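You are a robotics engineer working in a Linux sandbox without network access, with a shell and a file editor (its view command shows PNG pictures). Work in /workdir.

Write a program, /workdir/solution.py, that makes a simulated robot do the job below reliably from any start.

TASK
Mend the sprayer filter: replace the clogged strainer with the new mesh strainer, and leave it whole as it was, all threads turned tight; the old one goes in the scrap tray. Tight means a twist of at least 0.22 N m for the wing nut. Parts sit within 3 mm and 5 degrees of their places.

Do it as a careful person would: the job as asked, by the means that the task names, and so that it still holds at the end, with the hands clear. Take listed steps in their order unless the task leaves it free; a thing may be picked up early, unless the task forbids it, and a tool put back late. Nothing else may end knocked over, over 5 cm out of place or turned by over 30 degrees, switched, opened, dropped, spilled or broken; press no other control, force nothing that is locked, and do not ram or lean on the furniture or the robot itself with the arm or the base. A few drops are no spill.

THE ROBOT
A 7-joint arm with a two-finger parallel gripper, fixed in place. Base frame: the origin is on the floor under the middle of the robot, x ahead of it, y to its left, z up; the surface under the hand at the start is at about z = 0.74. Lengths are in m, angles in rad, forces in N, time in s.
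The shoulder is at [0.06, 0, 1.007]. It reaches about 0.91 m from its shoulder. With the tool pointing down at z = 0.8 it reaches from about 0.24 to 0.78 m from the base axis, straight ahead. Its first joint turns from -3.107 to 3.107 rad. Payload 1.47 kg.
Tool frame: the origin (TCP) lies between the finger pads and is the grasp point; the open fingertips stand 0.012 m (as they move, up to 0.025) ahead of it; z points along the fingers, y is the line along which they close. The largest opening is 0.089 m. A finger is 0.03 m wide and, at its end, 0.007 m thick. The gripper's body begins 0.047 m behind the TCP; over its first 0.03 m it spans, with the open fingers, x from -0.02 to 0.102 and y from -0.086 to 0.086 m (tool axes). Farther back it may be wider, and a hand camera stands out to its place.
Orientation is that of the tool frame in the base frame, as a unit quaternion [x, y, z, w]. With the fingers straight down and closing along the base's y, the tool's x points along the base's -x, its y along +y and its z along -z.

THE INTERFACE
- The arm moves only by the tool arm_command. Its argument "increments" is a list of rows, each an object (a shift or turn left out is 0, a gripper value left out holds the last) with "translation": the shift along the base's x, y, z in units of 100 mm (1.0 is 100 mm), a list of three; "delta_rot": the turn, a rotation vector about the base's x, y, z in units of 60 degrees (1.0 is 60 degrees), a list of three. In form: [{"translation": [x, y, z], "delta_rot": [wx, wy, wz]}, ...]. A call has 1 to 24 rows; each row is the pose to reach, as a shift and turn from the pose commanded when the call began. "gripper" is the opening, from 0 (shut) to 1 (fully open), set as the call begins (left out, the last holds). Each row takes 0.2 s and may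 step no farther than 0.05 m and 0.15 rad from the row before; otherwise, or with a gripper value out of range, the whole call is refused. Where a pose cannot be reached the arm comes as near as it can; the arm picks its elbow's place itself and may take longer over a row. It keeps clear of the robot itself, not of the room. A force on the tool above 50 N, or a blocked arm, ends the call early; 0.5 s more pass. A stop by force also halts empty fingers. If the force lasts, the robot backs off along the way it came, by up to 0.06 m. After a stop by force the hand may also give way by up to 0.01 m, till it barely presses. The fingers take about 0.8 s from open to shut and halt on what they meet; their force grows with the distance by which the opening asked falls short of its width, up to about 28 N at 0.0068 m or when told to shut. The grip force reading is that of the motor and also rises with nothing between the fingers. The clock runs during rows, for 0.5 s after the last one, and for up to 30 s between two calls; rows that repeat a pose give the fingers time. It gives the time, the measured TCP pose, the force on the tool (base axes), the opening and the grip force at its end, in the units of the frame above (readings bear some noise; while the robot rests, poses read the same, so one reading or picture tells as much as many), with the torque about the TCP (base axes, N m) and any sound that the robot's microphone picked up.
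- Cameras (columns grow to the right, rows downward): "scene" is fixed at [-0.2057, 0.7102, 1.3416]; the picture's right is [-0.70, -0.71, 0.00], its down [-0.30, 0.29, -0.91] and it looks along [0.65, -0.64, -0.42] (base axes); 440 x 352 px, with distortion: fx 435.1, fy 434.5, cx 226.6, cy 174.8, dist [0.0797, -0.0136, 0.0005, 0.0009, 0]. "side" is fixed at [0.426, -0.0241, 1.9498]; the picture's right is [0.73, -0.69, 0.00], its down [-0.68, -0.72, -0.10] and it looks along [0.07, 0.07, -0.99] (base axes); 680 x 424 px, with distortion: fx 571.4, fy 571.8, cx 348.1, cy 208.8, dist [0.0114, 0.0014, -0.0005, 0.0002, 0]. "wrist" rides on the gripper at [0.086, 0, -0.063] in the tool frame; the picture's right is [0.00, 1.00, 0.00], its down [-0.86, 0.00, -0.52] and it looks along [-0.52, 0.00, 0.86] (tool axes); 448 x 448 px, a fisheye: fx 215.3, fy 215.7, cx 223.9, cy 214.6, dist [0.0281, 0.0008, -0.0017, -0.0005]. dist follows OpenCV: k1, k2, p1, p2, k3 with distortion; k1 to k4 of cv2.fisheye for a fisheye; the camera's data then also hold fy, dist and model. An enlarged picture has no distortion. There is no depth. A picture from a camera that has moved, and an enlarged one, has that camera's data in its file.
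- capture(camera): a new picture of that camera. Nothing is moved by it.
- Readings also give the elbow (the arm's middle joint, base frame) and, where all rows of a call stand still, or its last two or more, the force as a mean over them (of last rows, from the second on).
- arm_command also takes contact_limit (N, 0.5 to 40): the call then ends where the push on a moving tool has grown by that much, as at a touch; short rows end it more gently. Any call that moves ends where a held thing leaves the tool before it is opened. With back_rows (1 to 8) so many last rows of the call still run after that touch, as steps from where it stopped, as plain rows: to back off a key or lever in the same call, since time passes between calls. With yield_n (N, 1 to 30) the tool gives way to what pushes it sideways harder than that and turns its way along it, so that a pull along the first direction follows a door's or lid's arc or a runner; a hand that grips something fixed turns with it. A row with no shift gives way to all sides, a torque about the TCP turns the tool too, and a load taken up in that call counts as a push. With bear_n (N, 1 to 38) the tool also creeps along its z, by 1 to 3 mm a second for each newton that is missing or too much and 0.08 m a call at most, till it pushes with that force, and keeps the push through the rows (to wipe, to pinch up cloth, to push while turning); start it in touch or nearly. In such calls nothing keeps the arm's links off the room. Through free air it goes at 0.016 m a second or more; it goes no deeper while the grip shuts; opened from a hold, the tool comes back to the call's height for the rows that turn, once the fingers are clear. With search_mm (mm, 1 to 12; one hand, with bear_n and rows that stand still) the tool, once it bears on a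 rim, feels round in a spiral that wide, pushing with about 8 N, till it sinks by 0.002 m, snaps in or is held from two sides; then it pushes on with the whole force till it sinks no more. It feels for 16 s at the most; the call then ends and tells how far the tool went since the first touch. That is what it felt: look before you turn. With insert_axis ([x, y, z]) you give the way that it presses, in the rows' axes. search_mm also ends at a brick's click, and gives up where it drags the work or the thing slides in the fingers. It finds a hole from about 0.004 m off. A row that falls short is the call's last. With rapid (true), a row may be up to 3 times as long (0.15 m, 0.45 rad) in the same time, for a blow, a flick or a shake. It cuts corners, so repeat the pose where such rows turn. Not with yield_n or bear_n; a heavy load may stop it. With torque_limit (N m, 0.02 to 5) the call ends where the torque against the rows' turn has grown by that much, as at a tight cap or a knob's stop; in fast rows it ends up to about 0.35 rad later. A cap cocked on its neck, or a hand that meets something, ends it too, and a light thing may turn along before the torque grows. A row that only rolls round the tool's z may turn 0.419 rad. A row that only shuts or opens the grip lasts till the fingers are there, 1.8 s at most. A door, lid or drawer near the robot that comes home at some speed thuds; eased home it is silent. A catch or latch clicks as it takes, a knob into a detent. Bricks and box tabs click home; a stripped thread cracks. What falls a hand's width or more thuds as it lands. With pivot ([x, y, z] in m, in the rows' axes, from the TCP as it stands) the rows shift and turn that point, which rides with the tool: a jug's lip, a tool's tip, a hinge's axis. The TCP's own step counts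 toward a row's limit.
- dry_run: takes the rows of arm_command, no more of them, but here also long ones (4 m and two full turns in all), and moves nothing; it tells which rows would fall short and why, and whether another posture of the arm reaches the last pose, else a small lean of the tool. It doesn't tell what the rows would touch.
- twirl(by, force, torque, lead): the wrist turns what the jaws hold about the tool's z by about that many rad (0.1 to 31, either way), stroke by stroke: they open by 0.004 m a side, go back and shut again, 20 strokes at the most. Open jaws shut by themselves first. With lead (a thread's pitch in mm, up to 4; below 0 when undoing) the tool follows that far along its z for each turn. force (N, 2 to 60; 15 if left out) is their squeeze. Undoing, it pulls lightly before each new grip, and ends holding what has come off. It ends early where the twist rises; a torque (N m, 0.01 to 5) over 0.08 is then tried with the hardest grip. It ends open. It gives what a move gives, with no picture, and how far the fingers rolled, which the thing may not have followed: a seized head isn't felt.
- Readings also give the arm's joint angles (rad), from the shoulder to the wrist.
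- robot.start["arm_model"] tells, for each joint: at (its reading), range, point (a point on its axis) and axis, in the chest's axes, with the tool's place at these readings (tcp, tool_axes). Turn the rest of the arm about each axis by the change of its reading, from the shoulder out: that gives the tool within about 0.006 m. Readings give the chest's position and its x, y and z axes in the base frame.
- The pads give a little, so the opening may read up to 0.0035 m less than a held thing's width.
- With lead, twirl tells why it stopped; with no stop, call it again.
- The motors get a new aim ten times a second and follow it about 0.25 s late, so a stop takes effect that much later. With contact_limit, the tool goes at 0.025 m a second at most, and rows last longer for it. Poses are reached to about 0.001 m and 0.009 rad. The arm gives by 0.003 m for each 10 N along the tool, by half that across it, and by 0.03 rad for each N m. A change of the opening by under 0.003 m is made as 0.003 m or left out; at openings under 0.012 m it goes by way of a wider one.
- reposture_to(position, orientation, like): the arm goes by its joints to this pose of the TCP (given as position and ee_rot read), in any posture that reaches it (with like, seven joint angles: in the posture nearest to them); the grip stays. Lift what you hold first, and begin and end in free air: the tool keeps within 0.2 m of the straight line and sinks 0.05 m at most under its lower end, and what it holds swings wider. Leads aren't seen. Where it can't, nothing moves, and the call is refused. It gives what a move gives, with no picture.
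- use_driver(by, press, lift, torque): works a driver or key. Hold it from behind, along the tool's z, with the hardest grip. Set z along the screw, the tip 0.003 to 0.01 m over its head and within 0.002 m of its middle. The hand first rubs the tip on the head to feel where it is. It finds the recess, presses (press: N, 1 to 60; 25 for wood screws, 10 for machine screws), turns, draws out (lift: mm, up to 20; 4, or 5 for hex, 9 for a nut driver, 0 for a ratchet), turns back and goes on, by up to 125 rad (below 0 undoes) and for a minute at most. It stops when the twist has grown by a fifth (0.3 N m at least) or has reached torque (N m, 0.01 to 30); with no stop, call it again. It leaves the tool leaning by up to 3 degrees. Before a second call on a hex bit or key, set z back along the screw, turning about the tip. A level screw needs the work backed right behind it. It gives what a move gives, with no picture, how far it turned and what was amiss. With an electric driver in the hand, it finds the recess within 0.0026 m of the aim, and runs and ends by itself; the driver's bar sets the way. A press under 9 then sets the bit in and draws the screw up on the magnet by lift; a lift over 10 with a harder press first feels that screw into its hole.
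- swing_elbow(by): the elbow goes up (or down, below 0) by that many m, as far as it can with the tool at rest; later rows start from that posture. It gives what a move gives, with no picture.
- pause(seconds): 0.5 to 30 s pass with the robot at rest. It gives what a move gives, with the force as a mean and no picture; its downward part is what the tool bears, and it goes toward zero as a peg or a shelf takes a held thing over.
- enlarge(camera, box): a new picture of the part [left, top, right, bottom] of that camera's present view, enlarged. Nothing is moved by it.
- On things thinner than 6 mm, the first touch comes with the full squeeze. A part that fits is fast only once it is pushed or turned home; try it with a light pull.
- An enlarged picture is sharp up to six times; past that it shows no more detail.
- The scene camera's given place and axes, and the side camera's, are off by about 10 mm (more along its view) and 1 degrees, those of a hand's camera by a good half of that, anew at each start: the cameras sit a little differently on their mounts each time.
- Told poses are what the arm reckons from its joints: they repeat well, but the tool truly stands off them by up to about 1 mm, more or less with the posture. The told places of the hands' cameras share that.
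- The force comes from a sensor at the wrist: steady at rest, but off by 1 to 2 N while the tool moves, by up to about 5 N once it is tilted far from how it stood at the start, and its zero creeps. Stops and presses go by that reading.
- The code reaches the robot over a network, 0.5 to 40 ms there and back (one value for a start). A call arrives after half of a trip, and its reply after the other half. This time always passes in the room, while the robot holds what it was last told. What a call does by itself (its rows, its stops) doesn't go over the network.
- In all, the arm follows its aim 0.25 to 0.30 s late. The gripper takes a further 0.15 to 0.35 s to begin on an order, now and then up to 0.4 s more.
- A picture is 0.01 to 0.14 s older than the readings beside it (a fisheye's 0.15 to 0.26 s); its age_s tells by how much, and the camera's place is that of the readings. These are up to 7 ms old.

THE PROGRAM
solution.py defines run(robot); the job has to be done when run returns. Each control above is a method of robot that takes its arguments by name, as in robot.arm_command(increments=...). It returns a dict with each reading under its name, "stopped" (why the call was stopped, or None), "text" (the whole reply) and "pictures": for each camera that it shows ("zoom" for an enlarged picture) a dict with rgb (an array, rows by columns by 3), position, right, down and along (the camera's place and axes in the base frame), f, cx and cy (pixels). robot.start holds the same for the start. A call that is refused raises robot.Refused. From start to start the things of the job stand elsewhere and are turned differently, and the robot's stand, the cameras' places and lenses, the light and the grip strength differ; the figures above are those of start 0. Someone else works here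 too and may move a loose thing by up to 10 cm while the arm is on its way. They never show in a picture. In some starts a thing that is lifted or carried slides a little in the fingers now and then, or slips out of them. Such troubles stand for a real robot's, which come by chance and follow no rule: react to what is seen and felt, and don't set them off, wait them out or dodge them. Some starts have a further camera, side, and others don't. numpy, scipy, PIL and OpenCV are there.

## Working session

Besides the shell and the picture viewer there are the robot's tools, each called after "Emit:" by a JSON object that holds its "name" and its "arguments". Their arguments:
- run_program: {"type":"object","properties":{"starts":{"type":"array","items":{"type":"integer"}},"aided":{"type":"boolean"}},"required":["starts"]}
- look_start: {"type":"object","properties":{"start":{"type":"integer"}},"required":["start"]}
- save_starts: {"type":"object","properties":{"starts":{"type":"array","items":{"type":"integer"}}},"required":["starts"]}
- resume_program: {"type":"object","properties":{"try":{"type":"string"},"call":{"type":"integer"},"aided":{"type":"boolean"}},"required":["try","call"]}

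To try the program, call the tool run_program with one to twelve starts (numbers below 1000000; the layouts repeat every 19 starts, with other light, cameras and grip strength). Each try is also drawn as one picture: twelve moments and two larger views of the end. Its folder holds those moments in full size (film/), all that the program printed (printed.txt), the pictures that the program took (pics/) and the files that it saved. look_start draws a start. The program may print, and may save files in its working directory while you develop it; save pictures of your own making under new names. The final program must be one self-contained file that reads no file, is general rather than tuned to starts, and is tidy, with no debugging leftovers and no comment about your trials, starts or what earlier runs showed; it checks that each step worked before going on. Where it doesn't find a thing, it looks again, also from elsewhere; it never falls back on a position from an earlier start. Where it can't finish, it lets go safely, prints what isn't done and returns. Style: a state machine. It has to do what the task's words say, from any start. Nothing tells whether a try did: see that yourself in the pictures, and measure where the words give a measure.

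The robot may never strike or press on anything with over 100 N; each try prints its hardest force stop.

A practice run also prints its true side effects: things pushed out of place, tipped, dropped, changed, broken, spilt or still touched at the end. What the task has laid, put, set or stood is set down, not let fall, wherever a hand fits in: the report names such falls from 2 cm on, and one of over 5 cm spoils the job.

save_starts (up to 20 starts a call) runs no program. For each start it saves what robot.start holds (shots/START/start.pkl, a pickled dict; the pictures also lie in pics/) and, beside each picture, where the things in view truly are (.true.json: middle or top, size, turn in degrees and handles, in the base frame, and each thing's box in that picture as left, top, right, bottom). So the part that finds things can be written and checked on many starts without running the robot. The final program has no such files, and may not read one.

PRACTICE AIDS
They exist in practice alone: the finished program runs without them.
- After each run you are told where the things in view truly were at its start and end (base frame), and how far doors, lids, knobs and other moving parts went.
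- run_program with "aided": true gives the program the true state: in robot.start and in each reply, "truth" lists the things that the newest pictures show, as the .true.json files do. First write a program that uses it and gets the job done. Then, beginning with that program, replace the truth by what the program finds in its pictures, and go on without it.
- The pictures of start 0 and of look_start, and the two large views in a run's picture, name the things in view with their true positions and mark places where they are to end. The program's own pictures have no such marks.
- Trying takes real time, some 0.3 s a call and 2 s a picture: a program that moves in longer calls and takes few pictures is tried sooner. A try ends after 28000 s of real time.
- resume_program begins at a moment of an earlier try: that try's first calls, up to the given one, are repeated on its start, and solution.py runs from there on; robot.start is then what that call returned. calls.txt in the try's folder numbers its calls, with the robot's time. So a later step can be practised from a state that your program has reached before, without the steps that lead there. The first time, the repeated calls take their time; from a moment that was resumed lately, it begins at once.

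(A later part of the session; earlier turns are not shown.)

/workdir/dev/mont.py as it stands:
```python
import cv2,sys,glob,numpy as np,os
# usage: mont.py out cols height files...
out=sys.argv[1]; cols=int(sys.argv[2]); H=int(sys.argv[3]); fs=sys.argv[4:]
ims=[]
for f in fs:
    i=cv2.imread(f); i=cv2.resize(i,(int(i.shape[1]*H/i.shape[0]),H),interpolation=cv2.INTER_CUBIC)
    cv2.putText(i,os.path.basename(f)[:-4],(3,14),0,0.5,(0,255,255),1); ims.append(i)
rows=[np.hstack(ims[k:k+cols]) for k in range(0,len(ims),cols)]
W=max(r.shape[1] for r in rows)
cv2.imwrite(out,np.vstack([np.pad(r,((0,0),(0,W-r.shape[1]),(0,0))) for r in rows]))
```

```bash
cd /workdir && cat src/30_view.py src/35_search.py src/37_kinds.py
```

```text
# ---------------------------------------------------------------- pictures and edge fitting


class Calibration:
    """The hand camera's true pose in its told frame, and the table's colour as it sees it."""

    def __init__(self):
        self.mount = Pose()
        self.wood = np.zeros(3)


class View:
    """One picture with its camera; covers are the (shape, pose) that may stand in front of things."""

    def __init__(self, picture, calibration, covers=()):
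        self.rgb = np.asarray(picture["rgb"], np.float32)
        self.size = np.array(self.rgb.shape[1::-1])
        self.told = Pose(picture["position"], np.column_stack([picture[k] for k in ("right", "down", "along")]))
        self.calibration = calibration
        self.focal = np.array([picture["f"], picture.get("fy", picture["f"])], float)
        self.centre = np.array([picture["cx"], picture["cy"]], float)
        self.fisheye = picture["dist"] if picture.get("model") == "fisheye" else None
        self.covers = list(covers)
        self.tones = cv2.GaussianBlur(16 * np.sqrt(self.rgb + 4), (0, 0), 0.7)

    @property
    def camera(self):
        return self.told @ self.calibration.mount

    def project(self, points, mount=None):
        local = (self.told @ (mount or self.calibration.mount)).inverse()(points)
        if self.fisheye is None:
            flat = local[..., :2] / np.maximum(local[..., 2:], 1e-3)
        else:
            aside = np.hypot(local[..., 0], local[..., 1])[..., None] + 1e-9
            angle = np.minimum(np.arctan2(aside, local[..., 2:]), 1.5)
            flat = local[..., :2] / aside * angle * np.polyval([*self.fisheye[::-1], 1], angle ** 2)
        return flat * self.focal + self.centre - 0.5

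    def ground(self, pixel, z):
        """Where a pixel's ray comes down to height z; far off if it does not."""
        flat = (np.asarray(pixel) + 0.5 - self.centre) / self.focal
        if self.fisheye is not None:
            bent = angle = np.linalg.norm(flat)
            for _ in range(4):
                angle = bent / np.polyval([*self.fisheye[::-1], 1], angle ** 2)
            flat = unit(flat) * math.tan(min(angle, 1.5))
        ray = self.camera.R @ [*flat, 1.0]
        return self.camera.p + ray * (z - self.camera.p[2]) / min(ray[2], -1e-3)

    def inside(self, pixels, margin=0):
        inside = ((pixels >= margin) & (pixels <= self.size - 1 - margin)).all(axis=-1)
        if self.fisheye is not None:
            inside &= np.linalg.norm((pixels - self.centre) / self.focal, axis=-1) < 1.11
        return inside

    def cells(self, pixels):
        """Row and column indices of the nearest pixels."""
        whole = np.clip(np.rint(pixels), 0, self.size - 1).astype(int)
        return whole[..., 1], whole[..., 0]

    def silhouette(self, shape, pose, grow=0):
        mask = np.zeros(self.rgb.shape[:2], np.uint8)
        for solid in shape.solids:
            corners = np.clip(self.project(pose(solid.corners)), -3000, 3000)
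            cv2.fillConvexPoly(mask, cv2.convexHull(np.rint(corners).astype(np.int32)), 1)
        return cv2.dilate(mask, np.ones((2 * grow + 1, 2 * grow + 1), np.uint8)) > 0

    def unobstructed(self):
        columns, rows = np.meshgrid(*(np.arange(n) for n in self.size))
        mask = self.inside(np.dstack([columns, rows]), 1)
        for shape, pose in self.covers:
            mask &= ~self.silhouette(shape, pose, 3)
        return mask

    def chroma(self):
        """Red against green, blue against green, and brightness, all as logarithms."""
        red, green, blue = np.log(cv2.GaussianBlur(self.rgb, (0, 0), 0.9) + 6).transpose(2, 0, 1)
        return np.dstack([red - green, blue - green, (red + green + blue) / 3])

    def colours(self):
        """Masks of the colours that matter. They are judged against the table's, which undoes any cast."""
        red, blue, light = (self.chroma - self.calibration.wood).transpose(2, 0, 1)
        warm, purple = (red - blue) / 2, red + blue
        grey = (warm < -0.09) & (np.abs(purple) < 0.12)
        masks = {"wood": (warm > -0.095) & (warm < 0.17) & (purple > -0.04) & (purple < 0.08) & (light > -1.1),
                 "green": (red < -0.15) & (purple < -0.12) & (blue > -0.3),
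                 "red": (red > 0.22) & (blue > 0.0),
                 "blue": (blue > 0.28) & (red < -0.1),
                 "brass": (blue < -0.25) & (purple < -0.22) & (red > -0.22),
                 "black": (grey & (light < -0.2)) | ((light < -1.25) & (np.abs(purple) < 0.2)),
                 "steel": grey & (light > -0.45),
                 "beige": (warm < -0.035) & (warm > -0.14) & (np.abs(purple) < 0.1) & (light > -0.6)}
        return {name: mask & self.unobstructed for name, mask in masks.items()}

    def edge_maps(self):
        """For eight directions of the normal: how surely an edge runs within two pixels."""
        across, down = (cv2.Sobel(self.tones, cv2.CV_32F, *order) / 8 for order in ((1, 0), (0, 1)))
        slopes = np.array([np.linalg.norm(across * math.cos(a) + down * math.sin(a), axis=2)
                           for a in np.arange(8) * math.pi / 8])
        sure = trust(slopes) * (slopes / (slopes.max(axis=0) + 1e-6)) ** 4
        return np.array([cv2.blur(cv2.dilate(layer, np.ones((3, 3), np.uint8)), (3, 3)) for layer in sure])

    def edge_pixels(self, points, tangents, mount=None):
        """Pixels of edge points, and the edges' normals in the picture."""
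        pixels = self.project(points, mount)
        along = unit(self.project(points + 1e-4 * tangents, mount) - pixels)
        return pixels, along[:, ::-1] * [-1, 1]

    def steps(self, pixels, normals, reach, keep=4):
        """Offsets and strengths of the strongest colour steps across each edge, within reach pixels."""
        offsets = np.arange(-reach - 1, reach + 1.25, 0.5)
        profile = 0
        for aside in (-1.5, 0, 1.5):
            spots = (pixels + aside * normals[:, ::-1] * [1, -1])[:, None] + offsets[:, None] * normals[:, None]
            profile = profile + cv2.remap(self.tones, spots.astype(np.float32), None, cv2.INTER_LINEAR,
                                          borderMode=cv2.BORDER_REPLICATE) / 3
        slope = np.linalg.norm(2 * ndimage.gaussian_filter1d(profile, 1.2, axis=1, order=1), axis=2)
        before, here, after = slope[:, :-2], slope[:, 1:-1], slope[:, 2:]
        peaks = np.where((here > before) & (here >= after), here, 0)
        exact = offsets[1:-1] + 0.25 * (before - after) / np.minimum(before - 2 * here + after, -1e-6)
        best = np.argsort(-peaks, axis=1)[:, :keep]
        strength = np.take_along_axis(peaks, best, axis=1)
        return np.where(strength > 0, np.take_along_axis(exact, best, axis=1), 0), strength


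def trust(strength):
    """How surely a colour step of this strength is an edge and not grain."""
    return strength ** 3 / (strength ** 3 + 5.0 ** 3)


def table_colour(view, centre):
    """The median chroma of the warm-coloured table round a point."""
    reach = np.linspace(-0.3, 0.3, 60)
    pixels = view.project(centre + np.array([(x, y, 0) for x in reach for y in reach]))
    cells = view.cells(pixels[view.inside(pixels)])
    samples = view.chroma[cells][view.unobstructed[cells]]
    red, blue = samples[:, 0], samples[:, 1]
    warm = samples[(red - blue > 0.27) & (np.abs(red + blue) < 0.2)]
    return np.median(warm if len(warm) > 0.15 * len(samples) else samples, axis=0)


class Fit:
    """A fitted pose, the camera's mount, and the share of the shape's outline that the pictures bear out."""

    def __init__(self, pose, mount, support):
        self.pose, self.mount, self.support = pose, mount, support
        self.quality = support


def fit_shape(shape, pose, views, freedom, reaches=(10, 5, 3), mount_freedom=None, covers=(), pivot=np.zeros(3)):
    """Moves the shape till its edges lie on the pictures' edges.

    freedom holds the likely errors of the pose: three shifts and three turns about the pivot (own frame).
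    With mount_freedom the camera's mount is fitted too.
    """
    scale = np.array([*freedom, *(np.zeros(6) if mount_freedom is None else mount_freedom)], float)
    free = np.flatnonzero(scale > 0)
    mount0 = views[0].calibration.mount

    def unpack(x):
        step = np.zeros(12)
        step[free] = x * scale[free]
        return (pose @ Pose(pivot)).nudged(step[:6]) @ Pose(-pivot), mount0.nudged(step[6:])

    x, support = np.zeros(len(free)), 0.0
    for reach in reaches:
        here, mount = unpack(x)
        rows, offsets, strengths = [], [], []
        nearby = [unpack(x + 0.01 * row) for row in np.eye(len(x))]
        for view in views:
            points, tangents = shape.outline(here, (view.told @ mount).p, [*view.covers, *covers])
            pixels, normals = view.edge_pixels(here(points), tangents @ here.R.T, mount)
            seen = view.inside(pixels, 3)
            if seen.sum() < 5:
                continue
            points, pixels, normals = points[seen], pixels[seen], normals[seen]
            columns = [((view.project(there(points), other) - pixels) * normals).sum(axis=1) / 0.01
                       for there, other in nearby]
            offset, strength = view.steps(pixels, normals, reach)
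            rows.append(np.column_stack(columns))
            offsets.append(offset)
            strengths.append(strength)
        if not rows:
            return Fit(here, mount, 0.0)
        rows, offsets, strengths = np.vstack(rows), np.vstack(offsets), np.vstack(strengths)
        sure = trust(strengths)
        merit = sure * np.sqrt(strengths / (strengths.max(axis=1, keepdims=True) + 1e-9))
        step = np.zeros(len(x))
        for blur in np.geomspace(reach / 2, max(0.7, reach / 6), 8):
            misses = offsets - (rows @ step)[:, None]
            weights = merit * np.exp(-0.5 * (misses / blur) ** 2)
            weights /= weights.sum(axis=1, keepdims=True) + 0.25
            weights /= 6 * blur ** 2
            normal = rows.T @ (rows * weights.sum(axis=1)[:, None]) + np.eye(len(x))
            step += np.linalg.solve(normal, rows.T @ (weights * misses).sum(axis=1) - x - step)
        x += step
        misses = offsets - (rows @ step)[:, None]
        support = float((sure * np.exp(-0.5 * (misses / 1.5) ** 2)).max(axis=1).mean())
    return Fit(*unpack(x), support)
# ---------------------------------------------------------------- searching for things


def thinned(*columns, count=70):
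    picks = np.unique(np.linspace(0, len(columns[0]) - 1, count).astype(int)) if len(columns[0]) else []
    return [column[picks] for column in columns]


def colour_match(shape, pose, view, shifts=np.zeros((1, 3)), covers=()):
    """For each shift: how many of the shape's painted points show their colour, and how many show at all."""
    points, colours = shape.skin(pose, view.camera.p, covers)
    pixels = view.project(pose(points) + shifts[:, None])
    rows, columns = view.cells(pixels)
    seen = view.unobstructed[rows, columns] & view.inside(pixels)
    matches = np.zeros(len(shifts))
    for colour in set(colours):
        matches += (view.colours[colour][rows, columns] & seen & (colours == colour)).sum(axis=1)
    return matches, seen.sum(axis=1)


def colour_share(shape, pose, views, covers=()):
    matches, seen = np.sum([colour_match(shape, pose, view, covers=covers) for view in views], axis=0)
    return float(matches[0] / (seen[0] + 3))


def likeness(shape, pose, view, shifts):
    """A quick score, by edges and colour, of the shape standing at each shift from the pose."""
    points, tangents = thinned(*shape.outline(pose, view.camera.p))
    _, normals = view.edge_pixels(pose(points), tangents @ pose.R.T)
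    directions = np.rint(np.arctan2(normals[:, 1], normals[:, 0]) / (math.pi / 8)).astype(int) % 8
    pixels = view.project(pose(points) + shifts[:, None])
    rows, columns = view.cells(pixels)
    seen = view.unobstructed[rows, columns] & view.inside(pixels)
    edges = np.where(seen, view.edge_maps[directions, rows, columns], 0.15).mean(axis=1)
    matches, seen = colour_match(shape, pose, view, shifts)
    return edges * (0.25 + matches / (seen + 5))


def blobs(view, colour, area, z):
    """The middles, at height z, of the patches of a colour that are about as large as the given area."""
    mask = cv2.morphologyEx(view.colours[colour].astype(np.uint8), cv2.MORPH_CLOSE, np.ones((3, 3), np.uint8))
    _, _, sizes, centres = cv2.connectedComponentsWithStats(mask)
    for size, centre in zip(sizes[1:, cv2.CC_STAT_AREA], centres[1:]):
        point = view.ground(centre, z)
        expected = area * (view.focal[0] / np.linalg.norm(point - view.camera.p)) ** 2
        if max(4, 0.12 * expected) < size < 6 * expected:
            yield point, centre


class Kind:
    """A sort of thing: its shape, the ways it can rest, and the colour patches that give it away.

    patches are the middles of those patches (mm, own frame), area their size (mm²), and period the turn
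    about its own axis after which it looks the same (0 for round things).
    """

    def __init__(self, name, shape, colour, patches, area, period, rests=()):
        self.name, self.shape, self.colour, self.period = name, shape, colour, period
        self.patches, self.area = np.array(patches) * MM, area * MM ** 2
        self.rests = [np.eye(3), *rests]
        self.height = shape.corners[:, 2].max()
        self.middle = UP * self.height / 2
        self.size = np.ptp(shape.corners, axis=0).max()

    def resting(self, rotation, level):
        return Pose([0, 0, level - (self.shape.corners @ rotation[2]).min()], rotation)

    def attitudes(self):
        for rest in self.rests:
            span = self.period if abs(rest[2, 2]) > 0.99 else 2 * math.pi
            step = 0.13 if self.size > 0.11 else 0.22
            yield from (about_z(yaw) @ rest for yaw in np.arange(0, span + 1e-6, step))


def guesses(kind, view, centre, level, count=4):
    """The likeliest resting poses of a thing that has one of its patches at a pixel."""
    reach = np.linspace(-1, 1, 9) * min(0.2 * kind.size, 1.3 * math.sqrt(kind.area))
    shifts = np.array([(x, y, 0) for x in reach for y in reach])
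    ranked = []
    for rotation in kind.attitudes():
        rest = kind.resting(rotation, level)
        for patch in rest(kind.patches):
            pose = rest.shifted(view.ground(centre, patch[2]) - patch)
            scores = likeness(kind.shape, pose, view, shifts)
            ranked.append((scores.max(), pose.shifted(shifts[scores.argmax()])))
    return [pose for _, pose in sorted(ranked, key=lambda entry: -entry[0])[:count]]


def refine(kind, pose, views, reaches=(6, 3, 2), loose=False, covers=()):
    """Fits a thing from a guess, turning it about its middle. A loose fit frees its height and tilt too."""
    freedom = [0.006, 0.006, 0.004 if loose else 0.0004, *[0.15 if loose else 0.0] * 2, 0.15]
    fit = fit_shape(kind.shape, pose, views, freedom, reaches, covers=covers, pivot=kind.middle)
    fit.quality = fit.support * min(1.0, 0.2 + colour_share(kind.shape, fit.pose, views, covers) / 0.75)
    return fit


def search(kind, views, level, near, within, plausible=lambda pose: True):
    """The best fit of a thing resting at a level, trying the patches nearest to a point first."""
    patches = [(np.linalg.norm((point - near)[:2]), number, view, centre) for number, view in enumerate(views)
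               for point, centre in blobs(view, kind.colour, kind.area, level + kind.patches[:, 2].mean())]
    best = None
    for distance, _, view, centre in sorted(patches, key=lambda entry: entry[:2])[:12]:
        if distance > within:
            break
        for pose in filter(plausible, guesses(kind, view, centre, level)):
            fit = refine(kind, pose, views)
            if fit.quality > (best.quality if best else 0.36):
                best = fit
        if best and best.quality > 0.5:
            break
    return best
class Grip:
    """How an upright part is taken: the TCP's height over its foot, its width, the opening to go in with."""

    def __init__(self, height, width, opening):
        self.height, self.width, self.opening = height * MM, width * MM, opening * MM


class PartKind(Kind):
    """A kind of loose part. side is the Grip for when it lies; its height is then measured along the part."""

    def __init__(self, *kind, grip, side):
        super().__init__(*kind)
        self.grip, self.side = grip, side


def lying(degrees, rolled=0):
    return about_x(math.radians(degrees)) @ about_z(math.radians(rolled))


STRAINER_GRIPS = {"grip": Grip(80, 28, 50), "side": Grip(54, 27, 50)}
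FILTER = Kind("filter", CLOSED_FILTER, "green", [(0, 0, 30)], 9000, math.pi)
SCRAP_TRAY = Kind("scrap tray", TRAY, "red", [(0, 0, 25)], 22000, math.pi)
MESH_STRAINER = PartKind("mesh strainer", NEW_STRAINER, "blue", [(0, 0, 73), (0, 0, 3)], 400, 0, [lying(90)],
                         **STRAINER_GRIPS)
CLOGGED_STRAINER = PartKind("clogged strainer", OLD_STRAINER, "beige", [(0, 0, 73), (0, 0, 38)], 900, 0, [lying(90)],
                            **STRAINER_GRIPS)
STRAINER_STOPPER = PartKind("stopper", STOPPER, "black", [(0, 0, 14)], 700, 0, [lying(58), lying(117), lying(180)],
                            grip=Grip(38, 17.8, 40), side=Grip(9.5, 30, 50))
FILTER_HOUSING = PartKind("housing", HOUSING, "steel", [(0, 0, 107), (0, 0, 54)], 1700, 0, [lying(90), lying(180)],
                          grip=Grip(97, 50.7, 74), side=Grip(70, 50.7, 74))
CLAMP_BAR = PartKind("clamp bar", BAR, "green", [(0, 0, 10)], 3300, math.pi, [lying(90)],
                     grip=Grip(26.8, 26, 48), side=Grip(6, 12, 34))
WING_NUT = PartKind("wing nut", NUT, "brass", [(0, 0, 12)], 520, math.pi, [lying(90), lying(117), lying(180)],
                    grip=Grip(27.5, 18.5, 36), side=Grip(18, 40.5, 60))
```

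```bash
cd /workdir && cat src/40_arm.py src/50_bench.py && cat dev/geo.py dev/build.sh dev/t10.py dev/e2.py
```

```text
# ---------------------------------------------------------------- the arm

SHOULDER = np.array([0.06, 0.0, 1.007])
FULL_OPENING = 0.0888
FINGERS_DOWN = np.diag([1.0, -1.0, -1.0])
WRIST_RANGE = 2.8


def azimuth(point):
    return math.atan2(point[1] - SHOULDER[1], point[0] - SHOULDER[0])


def radius_of(points):
    return np.linalg.norm((np.asarray(points) - SHOULDER)[..., :2], axis=-1)


def at_polar(radius, angle, z):
    return np.array([SHOULDER[0] + radius * math.cos(angle), SHOULDER[1] + radius * math.sin(angle), z])


def tool_pose(position, heading, pitch=0.0, roll=0.0):
    """Fingers down, the camera's side toward heading; a positive pitch raises the camera's side."""
    return Pose(position, about_z(heading) @ FINGERS_DOWN @ about_y(pitch) @ about_x(roll))


def swing_of(tool):
    """How far the wrist is rolled from the middle of its range."""
    return wrap(tool.yaw - azimuth(tool.p))


def in_reach(tool, spare=0.012):
    """Whether the arm gets its wrist to where this tool pose needs it."""
    axis = tool.R[:, 2]
    offset = tool.p - 0.247 * axis - SHOULDER
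    along = offset @ axis
    span = math.hypot(along, np.linalg.norm(offset - along * axis) - 0.076)
    return 0.24 < span < 0.649 - spare and radius_of(tool.p) > 0.24 and abs(swing_of(tool)) <= WRIST_RANGE


def arc(start, goal):
    """Tool poses from start to goal, round the shoulder and within the wrist's range."""
    def coordinates(tool):
        _, pitch, roll = Rotation.from_matrix(tool.R @ FINGERS_DOWN).as_euler("ZYX")
        return np.array([radius_of(tool.p), azimuth(tool.p), tool.p[2], swing_of(tool), -pitch, roll])

    first, last = coordinates(start), coordinates(goal)
    change = last - first
    length = math.hypot(change[0], change[1] * max(first[0], last[0]), change[2])
    count = math.ceil(max(length / 0.035, (abs(change[1] + change[3]) + np.abs(change[4:]).sum()) / 0.14, 1))
    return [tool_pose(at_polar(*c[:3]), c[1] + c[3], c[4], c[5]) for c in np.linspace(first, last, count + 1)[1:]]


def line(start, goal, step=0.035):
    """Tool poses along the straight way from start to goal."""
    change = np.concatenate([goal.p - start.p, Rotation.from_matrix(goal.R @ start.R.T).as_rotvec()])
    count = math.ceil(max(np.linalg.norm(change[:3]) / step, np.linalg.norm(change[3:]) / 0.145, 1))
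    return [start.nudged(change * k / count) for k in range(1, count + 1)]


def rows_for(start, poses):
    return [{"translation": ((pose.p - start.p) / 0.1).tolist(),
             "delta_rot": (Rotation.from_matrix(pose.R @ start.R.T).as_rotvec() / (math.pi / 3)).tolist()}
            for pose in poses]


class Arm:
    """The robot's calls in terms of poses. aim is the commanded tool pose, pose the measured one."""

    def __init__(self, robot):
        self.robot = robot
        self.calibration = Calibration()
        self.note(robot.start)
        self.aim = self.pose
        self.lens = robot.start["pictures"].get("wrist") or robot.capture(camera="wrist")["pictures"]["wrist"]
        self.eye = self.pose.inverse() @ View(self.lens, self.calibration).told

    def note(self, reply):
        self.pose = Pose(reply["position"], Rotation.from_quat(reply["ee_rot"]).as_matrix())
        self.force = np.array(reply.get("mean force", reply["force"]), float)
        self.torque = np.array(reply["torque"], float)
        self.width = reply["grip_width"]
        self.stopped = reply.get("stopped") or next((key for key in reply if key.startswith("out of reach")), None)
        self.resting = False
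        if self.stopped:
            self.aim = self.pose

    def follow(self, poses, **options):
        """Goes through the poses; tells whether it got to the last without a stop."""
        for first in range(0, len(poses), 21):
            batch = poses[first:first + 21]
            rows = rows_for(self.aim, batch)
            self.aim = batch[-1]
            self.note(self.robot.arm_command(increments=rows, **options))
            if self.stopped:
                return False
        return True

    def move(self, goal, step=0.035, **options):
        return self.follow(line(self.aim, goal, step), **options)

    def shift(self, shift, step=0.035, **options):
        return self.move(self.aim.shifted(shift), step, **options)

    def roll(self, angle, rise=0.0, **options):
        """Rolls the upright tool about its axis, anticlockwise from above, by less than a full turn."""
        count = math.ceil(abs(angle) / 0.395)
        rows = [{"translation": [0, 0, rise * k / count / 0.1], "delta_rot": [0, 0, angle * k / count / (math.pi / 3)]}
                for k in range(1, count + 1)]
        self.aim = self.aim.nudged(np.array([0, 0, rise, 0, 0, angle]))
        self.note(self.robot.arm_command(increments=rows, **options))
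        return not self.stopped

    def settle(self, goal):
        """Brings the measured pose onto a goal in free air."""
        self.move(goal)
        for _ in range(3):
            if self.stopped or np.linalg.norm(self.pose.p - goal.p) < 0.35 * MM:
                break
            self.aim = Pose(self.pose.p, self.aim.R)
            self.move(goal)

    def grip(self, opening):
        self.follow([self.aim], gripper=float(np.clip(opening / FULL_OPENING, 0, 1)))

    def rest(self):
        if not self.resting:
            self.note(self.robot.pause(seconds=0.5))
            self.resting = True

    def unwind(self, goal):
        """Goes to a pose in free air by the joints, into the posture with the elbow up."""
        like = [azimuth(goal.p), -0.2, 0.0, 1.6, 0.0, 1.8, -swing_of(goal)]
        quaternion = Rotation.from_matrix(goal.R).as_quat().tolist()
        reply = self.robot.reposture_to(position=goal.p.tolist(), orientation=quaternion, like=like)
        self.aim = goal
        self.note(reply)

    def view(self, picture):
        return View(picture, self.calibration, [(finger_shape(round(self.width, 3)), self.pose)])

    def photo(self):
        self.rest()
        return self.view(self.robot.capture(camera="wrist")["pictures"]["wrist"])

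    def close_up(self, points, margin=1.25):
        """An enlarged picture of the given points."""
        self.rest()
        wide = View(self.lens, self.calibration)
        wide.told = self.pose @ self.eye
        pixels = wide.project(points)
        low, high = pixels.min(axis=0), pixels.max(axis=0)
        half = np.clip((high - low).max() / 2 * margin, 38, 125)
        centre = np.clip((low + high) / 2, half + 20, wide.size - half - 20)
        box = [int(v) for v in (*(centre - half), *(centre + half))]
        return self.view(self.robot.enlarge(camera="wrist", box=box)["pictures"]["zoom"])
# ---------------------------------------------------------------- room on the bench


@functools.cache
def hand_points(opening):
    """Points along the edges of the whole hand, in the tool frame."""
    fingers = finger_shape(opening)
    return np.vstack([fingers.corners, fingers.points[::2], HAND_BODY.corners, HAND_BODY.points[::2]])


def disc(radius):
    return cv2.getStructuringElement(cv2.MORPH_ELLIPSE, (2 * radius + 1, 2 * radius + 1))


class Bench:
    """A map of the table: where it is bare, and how high whatever else stands on it may reach."""

    CELL, COUNT = 6 * MM, 220
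    MARGINS = (0, 1, 2, 3, 4, 6, 8)

    def __init__(self, centre, views, known):
        """Carves away the space through which the table shows; the known (shape, pose) are left out."""
        self.level = centre[2]
        self.origin = centre[:2] - self.CELL * self.COUNT / 2
        steps = np.arange(self.COUNT) * self.CELL
        self.spots = self.origin + np.stack(np.meshgrid(steps, steps, indexing="ij"), axis=-1)
        heights = self.level + np.arange(0, 0.29, 0.012)
        filled = np.ones((len(heights), self.COUNT, self.COUNT), bool)
        sightings = np.zeros((self.COUNT, self.COUNT), int)
        for view in views:
            free = self.free_depth(view, known)
            sightings += self.seen_through(view, free, np.dstack([self.spots, np.full_like(sightings, self.level, float)]))
            layers, rows, columns = np.nonzero(filled)
            points = np.column_stack([self.spots[rows, columns], heights[layers]])
            filled[layers, rows, columns] = ~self.seen_through(view, free, points)
        labels, _ = ndimage.label(ndimage.binary_opening(sightings >= 2, iterations=2))
        self.bare = labels == np.bincount(labels[labels > 0]).argmax()
        self.top = cv2.fillConvexPoly(np.zeros(self.bare.shape, np.uint8),
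                                      cv2.convexHull(cv2.findNonZero(self.bare.astype(np.uint8))), 1) > 0
        self.inland = ndimage.distance_transform_edt(self.top) * self.CELL
        standing = ndimage.binary_opening(filled.any(axis=0) & (self.inland > 0.02))
        grounded = ndimage.binary_opening(filled[0] & standing)
        labels, _ = ndimage.label(standing)
        standing = np.isin(labels, np.unique(labels[grounded])) & standing
        self.fixed = np.where(standing, (filled * heights[:, None, None]).max(axis=0) + 0.012, 0).astype(np.float32)

    @staticmethod
    def free_depth(view, known):
        depth = np.where(ndimage.binary_opening(view.colours["wood"], np.ones((3, 3))), np.inf, 0)
        for shape, pose in known:
            far = np.linalg.norm(pose(shape.corners) - view.camera.p, axis=1).max() + 0.015
            patch = view.silhouette(shape, pose, 4) & view.unobstructed
            depth[patch] = np.maximum(depth[patch], far)
        return depth

    @staticmethod
    def seen_through(view, free, points):
        pixels = view.project(points)
        return view.inside(pixels) & (np.linalg.norm(points - view.camera.p, axis=-1) < free[view.cells(pixels)])

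    def cells(self, points):
        whole = np.clip(np.rint((np.asarray(points)[..., :2] - self.origin) / self.CELL), 0, self.COUNT - 1).astype(int)
        return whole[..., 0], whole[..., 1]

    def relief(self, things):
        """The heights of everything with the given (shape, pose) added, spread by each of the margins."""
        heights = self.fixed.copy()
        for shape, pose in things:
            for solid in shape.solids:
                corners = pose(solid.corners)
                outline = cv2.convexHull(np.column_stack(self.cells(corners)[::-1]).astype(np.int32))
                heights = np.maximum(heights, cv2.fillConvexPoly(np.zeros_like(heights), outline, corners[:, 2].max()))
        return np.array([cv2.dilate(heights, disc(margin)) for margin in self.MARGINS])

    def clearance(self, relief, points):
        """How far the nearest of each set of points keeps from the relief; below zero if it dips in."""
        rows, columns = self.cells(points)
        gaps = points[..., 2] - relief[:, rows, columns]
        margins = np.reshape(self.MARGINS, (-1, *[1] * rows.ndim)) * self.CELL
        return np.minimum(gaps, margins).max(axis=0).min(axis=-1)

    def route(self, relief, start, goal, points):
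        """Tool poses from start to goal that lift the given points (tool frame) over everything between."""
        way = [start, *arc(start, goal)]
        floor = np.maximum(relief[3], self.level)
        needs = []
        for tool in way:
            placed = tool(points)
            needs.append(tool.p[2] + max(0, (floor[self.cells(placed)] - placed[:, 2]).max() + 0.018))
        counts = np.arange(len(way))
        heights = (np.array(needs) - 0.02 * np.maximum(np.abs(counts[:, None] - counts) - 1, 0)).max(axis=1)
        heights = np.minimum(np.maximum.accumulate(heights), np.maximum.accumulate(heights[::-1])[::-1])
        poses = [start]
        for tool, height in zip(way, heights):
            lifted = tool.shifted(UP * (height - tool.p[2]))
            while lifted.p[2] > tool.p[2] and not in_reach(lifted, spare=0.004):
                lifted = lifted.shifted(-0.004 * UP)
            poses += line(poses[-1], lifted, 0.045)
        poses += line(poses[-1], goal)
        return [pose for before, pose in zip(poses, poses[1:])
                if not (np.allclose(before.p, pose.p, atol=1e-5) and np.allclose(before.R, pose.R, atol=1e-5))] or [goal]
import json,glob,sys,pickle,time,os
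for f in sorted(glob.glob('/workdir/src/*.py')): exec(compile(open(f).read(),f,'exec'))
np.set_printoptions(precision=4,suppress=True,linewidth=170)
def load(f):
    j=json.load(open(f[:-4]+'.json')); j['rgb']=cv2.imread(f)[:,:,::-1].copy(); return j
EYE=Pose([0.086,0,-0.063],np.array([[0,1,0],[-0.8572,0,-0.515],[-0.515,0,0.8572]]).T)
def wview(f,cal,w=0.089):
    v=View(load(f),cal); v.tool=v.told@EYE.inverse(); v.covers=[(finger_shape(w),v.tool)]; return v
def truth(s):
    s%=19
    th={}
    for c in ('side','scene','wrist'):
        for f in glob.glob(f'/workdir/shots/{s}/pics/000_{c}.true.json'):
            for t in json.load(open(f))['things']: th.setdefault(t['name'],{}).update(t)
    P=lambda t:Pose([*t.get('centre',t.get('top'))[:2],0.74],about_z(math.radians(t['yaw'])))
    out={k:P(t) for k,t in th.items()}
    t=th['mesh strainer']
    if t['centre'][2]<0.76:
        R=about_z(math.radians(t['yaw']))@about_y(math.pi/2); out['mesh strainer']=Pose(np.array(t['centre'])-R[:,2]*0.038,R)
    return out
def draw(view,items,scale=2,covers=()):
    im=cv2.resize(view.rgb[:,:,::-1].astype(np.uint8),None,fx=scale,fy=scale,interpolation=cv2.INTER_CUBIC)
    for shape,pose in items:
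        pts,_=shape.outline(pose,view.camera.p,[*view.covers,*covers])
        for u,v in view.project(pose(pts)):
            if abs(u)<2000 and abs(v)<2000: cv2.circle(im,(int((u+0.5)*scale*16-8),int((v+0.5)*scale*16-8)),12,(255,0,255),-1,cv2.LINE_AA,4)
    return im
def sheet(ims,cols,out='/workdir/dev/a.png'):
    H=max(i.shape[0] for i in ims); W=max(i.shape[1] for i in ims)
    ims=[np.pad(i,((0,H-i.shape[0]),(0,W-i.shape[1]),(0,0))) for i in ims]
    ims+=[ims[0]*0]*(-len(ims)%cols)
    cv2.imwrite(out,np.vstack([np.hstack(ims[k:k+cols]) for k in range(0,len(ims),cols)]))
#!/bin/bash
cd /workdir
python3 - "$@" <<'PY'
import sys,glob
files=sys.argv[1:] or sorted(glob.glob('src/*.py'))
parts=[open(f).read().strip('\n') for f in files]
open('solution.py','w').write(parts[0]+'\n\n'+'\n\n\n'.join(parts[1:])+'\n')
PY
python3 -c "import ast;ast.parse(open('/workdir/solution.py').read())" && wc -l solution.py
exec(open('/workdir/dev/geo.py').read())
ims=[]
for s in (0,1,4,6,7,9):
    th=truth(s); cal=Calibration()
    V=[wview(f,cal) for f in sorted(glob.glob(f'runs/016_start{s}/pics/*wrist.png'))[0:7]]
    cal.wood=table_colour(V[1],th['clamp bar'].p)
    f=search(FILTER,V[1:2],0.74,th['clamp bar'].p,1)
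    f=fit_shape(CLOSED_FILTER,f.pose,V,[.01,.01,0,0,0,.03],(8,5,3),[.006]*3+[.01]*3); cal.mount=f.mount
    n=search(MESH_STRAINER,V,0.74,f.pose.p,1); t=search(SCRAP_TRAY,V,0.74,f.pose.p,1)
    known=[(CLOSED_FILTER,f.pose),(NEW_STRAINER,n.pose),(TRAY,t.pose)]
    t0=time.time(); b=Bench(f.pose.p,V,known); print(s,(f.pose.p-th['clamp bar'].p)*1000,n.quality,(n.pose(MESH_STRAINER.middle)-th['mesh strainer'](MESH_STRAINER.middle))*1000,time.time()-t0)
    H=b.relief(known)[0]
    im=cv2.applyColorMap(np.clip((H-0.74)/0.3*255,0,255).astype(np.uint8),cv2.COLORMAP_JET); im[H==0]=0; im[(H==0)&b.top]=60; im[(H==0)&b.bare]=130
    ims.append(cv2.resize(im[::-1,::-1],None,fx=2,fy=2,interpolation=cv2.INTER_NEAREST))
sheet(ims,3)
print(len(hand_points(0.05)))
def run(robot):
    arm=Arm(robot)
    tr=[t for t in robot.start['truth'] if t['name']=='clamp bar'][0]
    c=np.array([*tr['centre'][:2],0.74]); az=azimuth(c)
    yaw=az-math.pi/2+wrap(math.radians(tr['yaw'])-az+math.pi/2,math.pi)
    base=Pose(c,about_z(yaw))
    views=[(0.36,0,1.2,2.7),(0.45,0.6,1.2,2.2),(0.58,0.45,1.12,0.9),(0.5,0,1.2,0),(0.58,-0.45,1.12,-0.9),(0.45,-0.6,1.2,-2.2)]
    for k,(r,a,z,s) in enumerate(views):
        goal=tool_pose(at_polar(r,az+a,z),az+a+s)
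        if k==0: arm.unwind(tool_pose(goal.p,az)); arm.follow(arc(arm.aim,goal))
        else: arm.follow(arc(arm.aim,goal))
        if arm.stopped: print(k,arm.stopped)
        arm.photo()
    arm.follow(arc(arm.aim,tool_pose(base([0.04,0,0.33]),yaw-0.7)))
    for x,s in ((0.04,-0.7),(0.04,2.3),(-0.04,3.8),(-0.04,0.8)):
        arm.follow(arc(arm.aim,tool_pose(base([x,0,0.285]),yaw+s)))
        if arm.stopped: print(k,arm.stopped)
        arm.close_up(base(CLOSED_FILTER.corners),1.05)
    arm.photo()
```

View /workdir/dev/a.png

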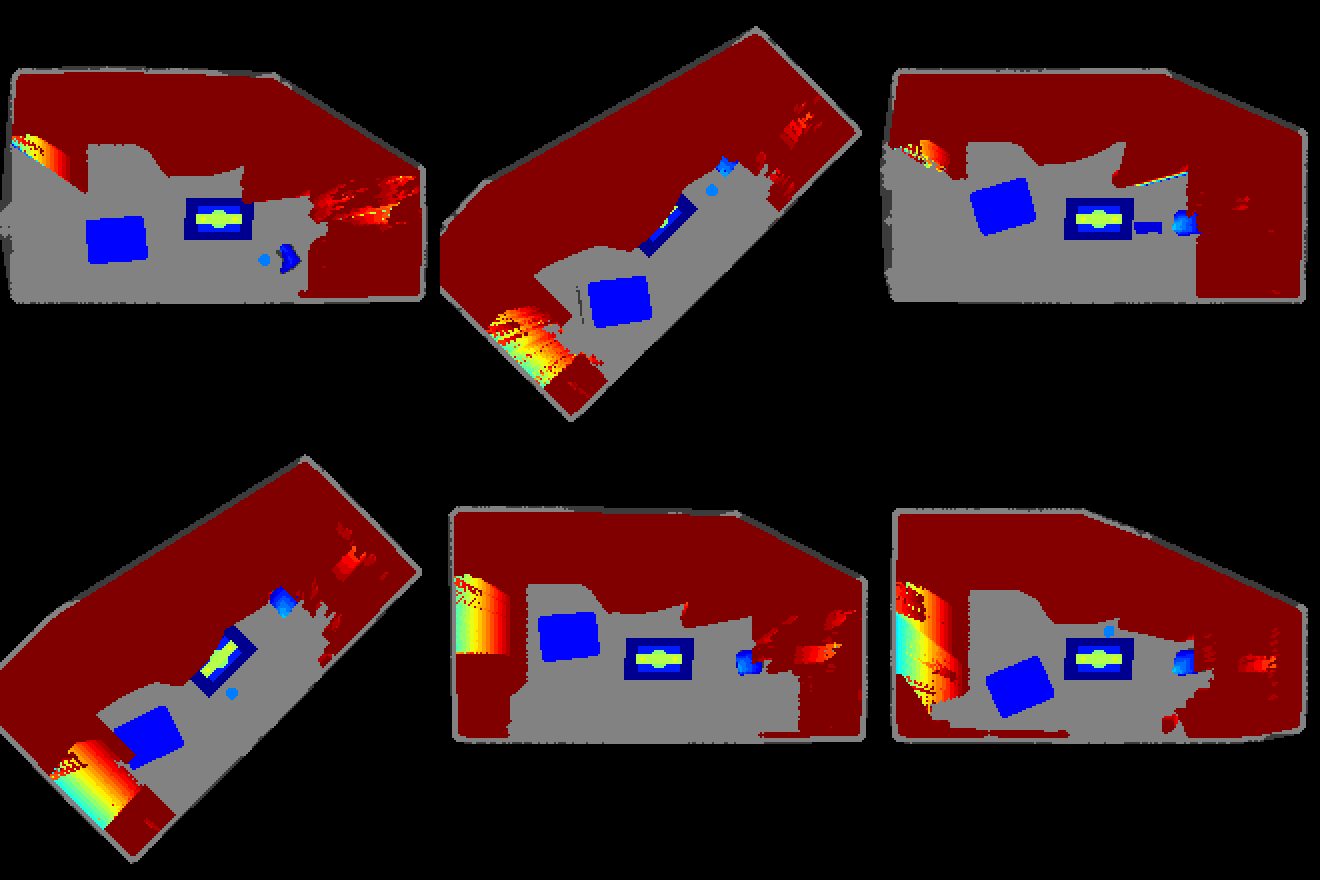

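```bash
cd /workdir && python3 dev/mont.py dev/a.png 4 380 start0/pics/000_scene.png $(ls runs/016_start0/pics/*wrist.png | head -7) && ls runs | tail -25 | tr '\n' ' ' && cat shots/0/pics/000_side.true.json | head -c 2500
```

```text
015_start0 015_start1 015_start16 015_start7 016_start0 016_start1 016_start2 016_start3 016_start4 016_start5 016_start6 016_start7 016_start8 016_start9 017_start9 018_start0 018_start1 018_start2 018_start3 018_start4 018_start5 018_start6 018_start7 018_start8 018_start9 {"time_s": 0.0, "things": [{"name": "mesh strainer", "centre": [0.397, -0.067, 0.778], "size": [0.028, 0.028, 0.076], "yaw": -146.0, "tilt": 0, "foot_top_z": [0.74, 0.816], "box": [342, 283, 355, 299]}, {"name": "filter housing", "centre": [0.52, 0.07, 0.84], "size": [0.051, 0.051, 0.108], "yaw": -90.0, "tilt": 0, "foot_top_z": [0.786, 0.894], "box": [333, 181, 360, 213]}, {"name": "clamp bar", "centre": [0.52, 0.07, 0.9], "size": [0.128, 0.026, 0.012], "yaw": -90.0, "tilt": 0, "foot_top_z": [0.894, 0.906], "box": [319, 164, 375, 224]}, {"name": "wing nut", "centre": [0.52, 0.118, 0.919], "size": [0.041, 0.019, 0.026], "yaw": -90.0, "tilt": 0, "foot_top_z": [0.906, 0.931], "box": [320, 164, 337, 182]}, {"name": "wing nut", "centre": [0.52, 0.022, 0.919], "size": [0.041, 0.019, 0.026], "yaw": -90.0, "tilt": 0, "foot_top_z": [0.906, 0.931], "box": [356, 202, 374, 220]}, {"name": "scrap tray", "top": [0.455, 0.379, 0.744], "size": [0.158, 0.118], "yaw": -85.0}]}
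```

View /workdir/dev/a.png

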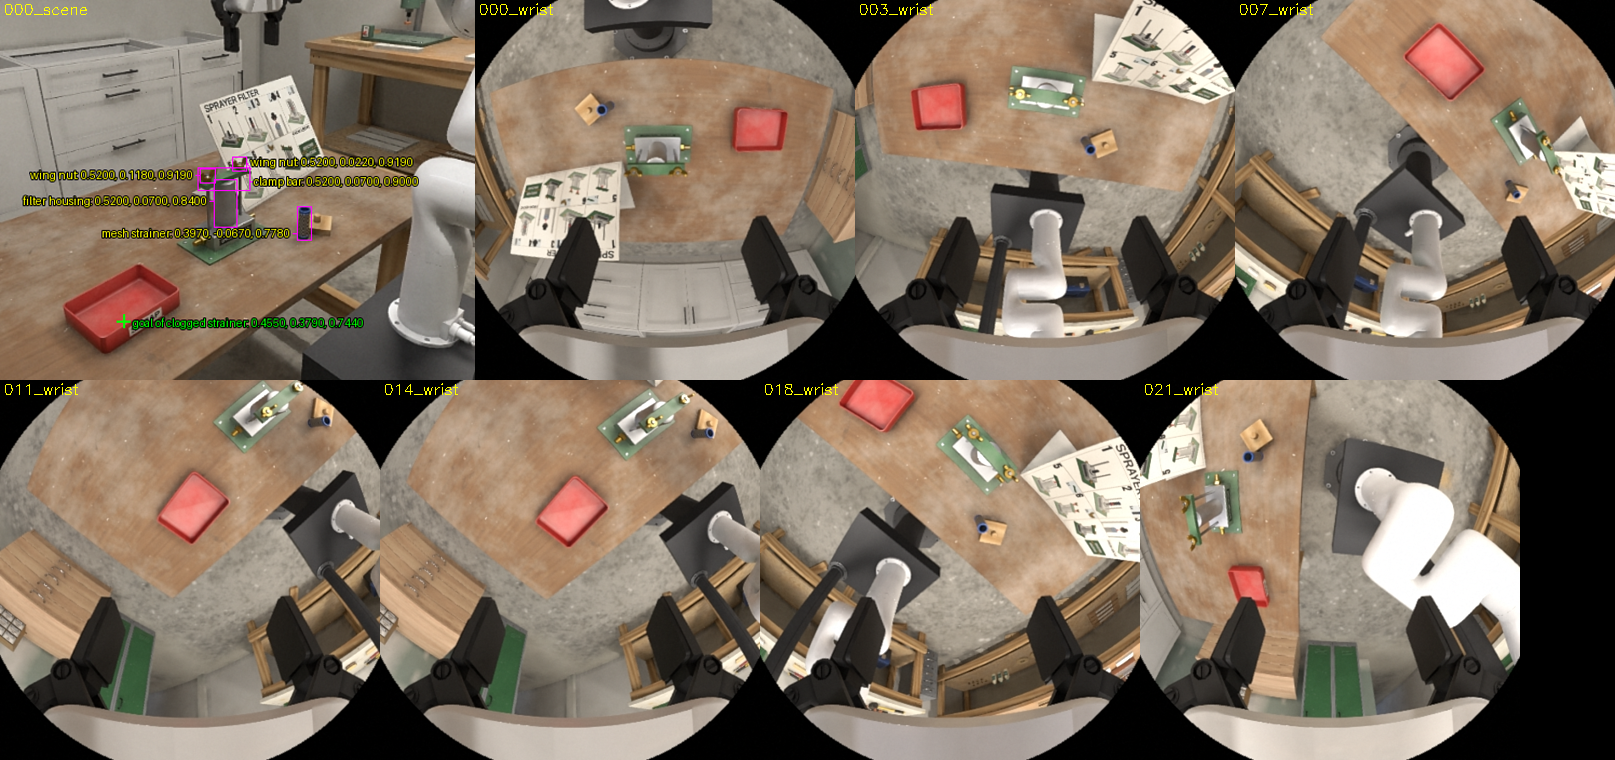

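```bash
cd /workdir && cat dev/t6.py dev/t8.py | head -60; grep -n "" dev/base.py | sed -n 1,200p | head -90; python3 - <<'E'
import json,glob
f=sorted(glob.glob('/workdir/runs/016_start0/pics/*zoom*.json'))
print(f[:2]); print(open(f[0]).read())
import cv2; print(cv2.imread(f[0][:-5]+'.png').shape)
E
```

```text
exec(open('/workdir/dev/geo.py').read())
for s in range(19):
    st=pickle.load(open(f'shots/{s}/start.pkl','rb'))
    th={t['name']:t for c in ('side','scene','wrist') if glob.glob(f'shots/{s}/pics/000_{c}.true.json') for t in json.load(open(f'shots/{s}/pics/000_{c}.true.json'))['things']}
    b=th['clamp bar']; n=th.get('mesh strainer',{}); t=th.get('scrap tray',{})
    w=st['pictures']['wrist']
    print(s,np.round(st['position'],2),st['ee_rot'],'chest',st['chest position'],'bar',b['centre'],b['yaw'],'new',n.get('centre'),'tray',t.get('top',t.get('centre')),'f',w['f'],w['rgb'].shape[:2],'side' in st['pictures'])
print(st['arm_model']); print(st.keys())
exec(open('/workdir/dev/geo.py').read())
def chroma(v):
    L=np.log(cv2.GaussianBlur(v.rgb,(0,0),1.0)+6); return np.dstack([L[...,0]-L[...,1],L[...,2]-L[...,1],L.mean(2)])
def plot(views,t0,R=(0.6,1.2)):
    im=np.zeros((480,480,3),np.float32); n=np.zeros((480,480))
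    for v,m in views:
        d=(chroma(v)-t0)[m]; x=(240+d[:,0]*400).astype(int).clip(0,479); y=(200-d[:,1]*400*(1 if R is None else 0.5)).astype(int).clip(0,479)
        np.add.at(im,(y,x),v.rgb[m][:,::-1]); np.add.at(n,(y,x),1)
    im=(im/np.maximum(n,1)[...,None]*np.clip(0.5+np.log(n+1e-9)/5,0,1.3)[...,None]).clip(0,255).astype(np.uint8)
    for k in range(-6,7):
        im[::4,min(479,240+k*40)]=90
    for k in range(-7,6): im[(200-k*40)%480,::4]=90
    im[200,::2]=160; im[::2,240]=160
    return im
ims=[]
for s in (0,3,5,8):
    th=truth(s); F=th['clamp bar']; vs=[]
    for f in sorted(glob.glob(f'runs/016_start{s}/pics/*wrist.png'))[1:5]:
        v=wview(f); m=np.zeros((448,448),np.uint8)
        poly=np.array([[x,y,0] for x,y in [(-.4,-.14),(0,-.14),(.4,-.14),(.4,.35),(0,.35),(-.4,.35)]])
        poly=np.vstack([np.linspace(a,b,10) for a,b in zip(poly,np.roll(poly,-1,0))])
        cv2.fillPoly(m,[v.project(F(poly)).astype(np.int32)],1); m[250:]=0; m[v.rgb.max(2)<12]=0; vs.append((v,m>0))
    t0=np.median(np.vstack([chroma(v)[m] for v,m in vs]),0); ims.append(plot(vs,t0,None))
fs=sorted(glob.glob('runs/014_start0/pics/*zoom.png'))
t0=np.array([.18,-.21,4.95]); M=Pose(*pickle.load(open('dev/mount0.pkl','rb')))
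def sil(v,sh,P,idx=None):
    m=np.zeros((448,448),np.uint8)
    for k,so in enumerate(sh.solids):
        if idx is None or k in idx: cv2.fillConvexPoly(m,cv2.convexHull(v.project(P(so.corners)).astype(np.int32)),1)
    return cv2.erode(m,np.ones((5,5)))>0
for name,ks,sh,P,idx in [('nut',(4,5,6),NUT,Pose([.3805,.2207,.74],about_z(1.59)),None),('stop',(7,8,9),STOPPER,Pose([.4613,.1812,.74]),None),('bar',(10,11,12),BAR,Pose([.3807,.0508,.74],about_z(1.57)),None),('htop',(13,14,15),HOUSING,Pose([.581,.241,.74]),[1]),('blue',(16,17,18),NEW_STRAINER,Pose([.3976,-.0664,.74]),[1]),('old',(19,20,21),OLD_STRAINER,Pose([.455,.379,.744]),None)]:
    vs=[(v,sil(v,sh,P,idx)) for v in [View(load(fs[k]),M) for k in ks]]
    for v,m in vs:
        d=(chroma(v)-t0); print(name,'bg',np.round(np.median(d[~m],0),2),'p10',np.round(np.percentile(d[m],10,axis=0),2),'p50',np.round(np.percentile(d[m],50,axis=0),2),'p90',np.round(np.percentile(d[m],90,axis=0),2))
sheet(ims,4)
1:import math, time
2:import numpy as np, cv2
3:from scipy.spatial.transform import Rotation as Rot
4:np.set_printoptions(precision=4,suppress=True,linewidth=160)
5:R0=np.diag([-1.,1,-1])
6:def rz(a): return Rot.from_euler('z',a).as_matrix()
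7:def down(yaw): return rz(yaw)@R0
8:class Arm:
9:    def __init__(s,robot):
10:        s.r=robot; s.take(robot.start); s.cp=s.p.copy(); s.cR=s.R.copy(); s.verbose=True
11:    def take(s,o):
12:        if 'position' in o:
13:            s.o=o; s.p=np.array(o['position']); s.R=Rot.from_quat(o['ee_rot']).as_matrix()
14:        return o
15:    def show(s,tag=''):
16:        o=s.o
17:        ex={k:v for k,v in o.items() if k not in('t','position','ee_rot','force','torque','grip_width','grip_force','joint angles','stopped','text','pictures','truth','elbow','chest position','chest axes','arm_model','mean force',"joints allow a turn about the tool's z of") and not k.startswith('stopped')}
18:        print(tag,'t',o['t'],'p',s.p,'yaw %.1f'%s.yaw(),'F',o.get('mean force',o['force']),'T',o['torque'],'w',o['grip_width'],'gf',o['grip_force'],(o['stopped'] or '')[:90],ex or '')
19:    def yaw(s):
20:        M=s.R@R0.T; return math.degrees(math.atan2(M[1,0],M[0,0]))
21:    def sync(s): s.cp=s.p.copy(); s.cR=s.R.copy()
22:    def move(s,p=None,R=None,step=0.04,rstep=0.14,hold=0,rv=None,**kw):
23:        p=s.cp if p is None else np.array(p,float); R=s.cR if R is None else R
24:        d=p-s.cp
25:        if rv is None: rv=Rot.from_matrix(R@s.cR.T).as_rotvec()
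26:        else: R=Rot.from_rotvec(rv).as_matrix()@s.cR
27:        n=max(1,math.ceil(np.linalg.norm(d)/step),math.ceil(np.linalg.norm(rv)/rstep))
28:        done=0
29:        while done<n:
30:            k=min(n-done,24-hold)
31:            rows=[{'translation':list(d*i/n*10),'delta_rot':list(rv*i/n/(math.pi/3))} for i in range(1,k+1)]
32:            done+=k
33:            if done==n: rows+=[rows[-1]]*hold
34:            o=s.take(s.r.arm_command(increments=rows,**kw))
35:            if o['stopped']: break
36:        s.cp=p.copy(); s.cR=R.copy()
37:        if o['stopped'] or 'bear_n' in kw or 'yield_n' in kw: s.sync()
38:        if s.verbose: s.show('mv%s%s'%(p,kw or ''))
39:        return o
40:    def grip(s,w):
41:        o=s.take(s.r.arm_command(increments=[{'translation':[0,0,0]}],gripper=min(1,max(0,w/0.0888))))
42:        if o['stopped']: s.sync()
43:        if s.verbose: s.show('grip %.4f'%w)
44:        return o
45:    def posture(s,p,R,like=None):
46:        kw={} if like is None else {'like':list(like)}
47:        o=s.take(s.r.reposture_to(position=list(p),orientation=list(Rot.from_matrix(R).as_quat()),**kw))
48:        s.cp=np.array(p,float); s.cR=R.copy()
49:        if s.verbose: s.show('posture')
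50:        return o
51:    def zoom(s,cam,P,half):
52:        pic=(s.r.start['pictures'].get(cam) or s.r.capture(camera=cam)['pictures'][cam]) if cam!='wrist' else None
53:        if cam=='wrist':
54:            c=s.wc
55:            pos=s.p+s.R@c['p']; M=c['M']@s.R.T
56:            v=M@(np.array(P)-pos); th=math.atan2(math.hypot(v[0],v[1]),v[2]); k=c['dist']
57:            thd=th*(1+k[0]*th**2+k[1]*th**4+k[2]*th**6+k[3]*th**8); r=math.hypot(v[0],v[1])+1e-12
58:            u=c['cx']+c['f']*thd*v[0]/r; w=c['cy']+c['f']*thd*v[1]/r
59:        else:
60:            v=np.array([pic['right'],pic['down'],pic['along']])@(np.array(P)-pic['position'])
61:            u=pic['cx']+pic['f']*v[0]/v[2]; w=pic['cy']+pic['f']*v[1]/v[2]
62:        return s.r.enlarge(camera=cam,box=[int(u-half),int(w-half),int(u+half),int(w+half)])
63:    def initcam(s):
64:        pic=s.r.start['pictures'].get('wrist') or s.r.capture(camera='wrist')['pictures']['wrist']
65:        M=np.array([pic['right'],pic['down'],pic['along']])
66:        s.wc=dict(p=s.R.T@(pic['position']-s.p),M=M@s.R,f=pic['f'],cx=pic['cx'],cy=pic['cy'],dist=pic['dist'])
67:def truth(o):
68:    for t in o.get('truth',[]): print('   ',t)
['/workdir/runs/016_start0/pics/026_zoom.json', '/workdir/runs/016_start0/pics/031_zoom.json']
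{"position": [0.2011, 0.1669, 1.1141], "right": [-0.343, 0.9393, 0.002], "down": [0.8028, 0.2921, 0.5197], "along": [0.4877, 0.1799, -0.8543], "f": 602.5, "cx": 561.0, "cy": 101.0, "age_s": 0.182}
(448, 448, 3)
```

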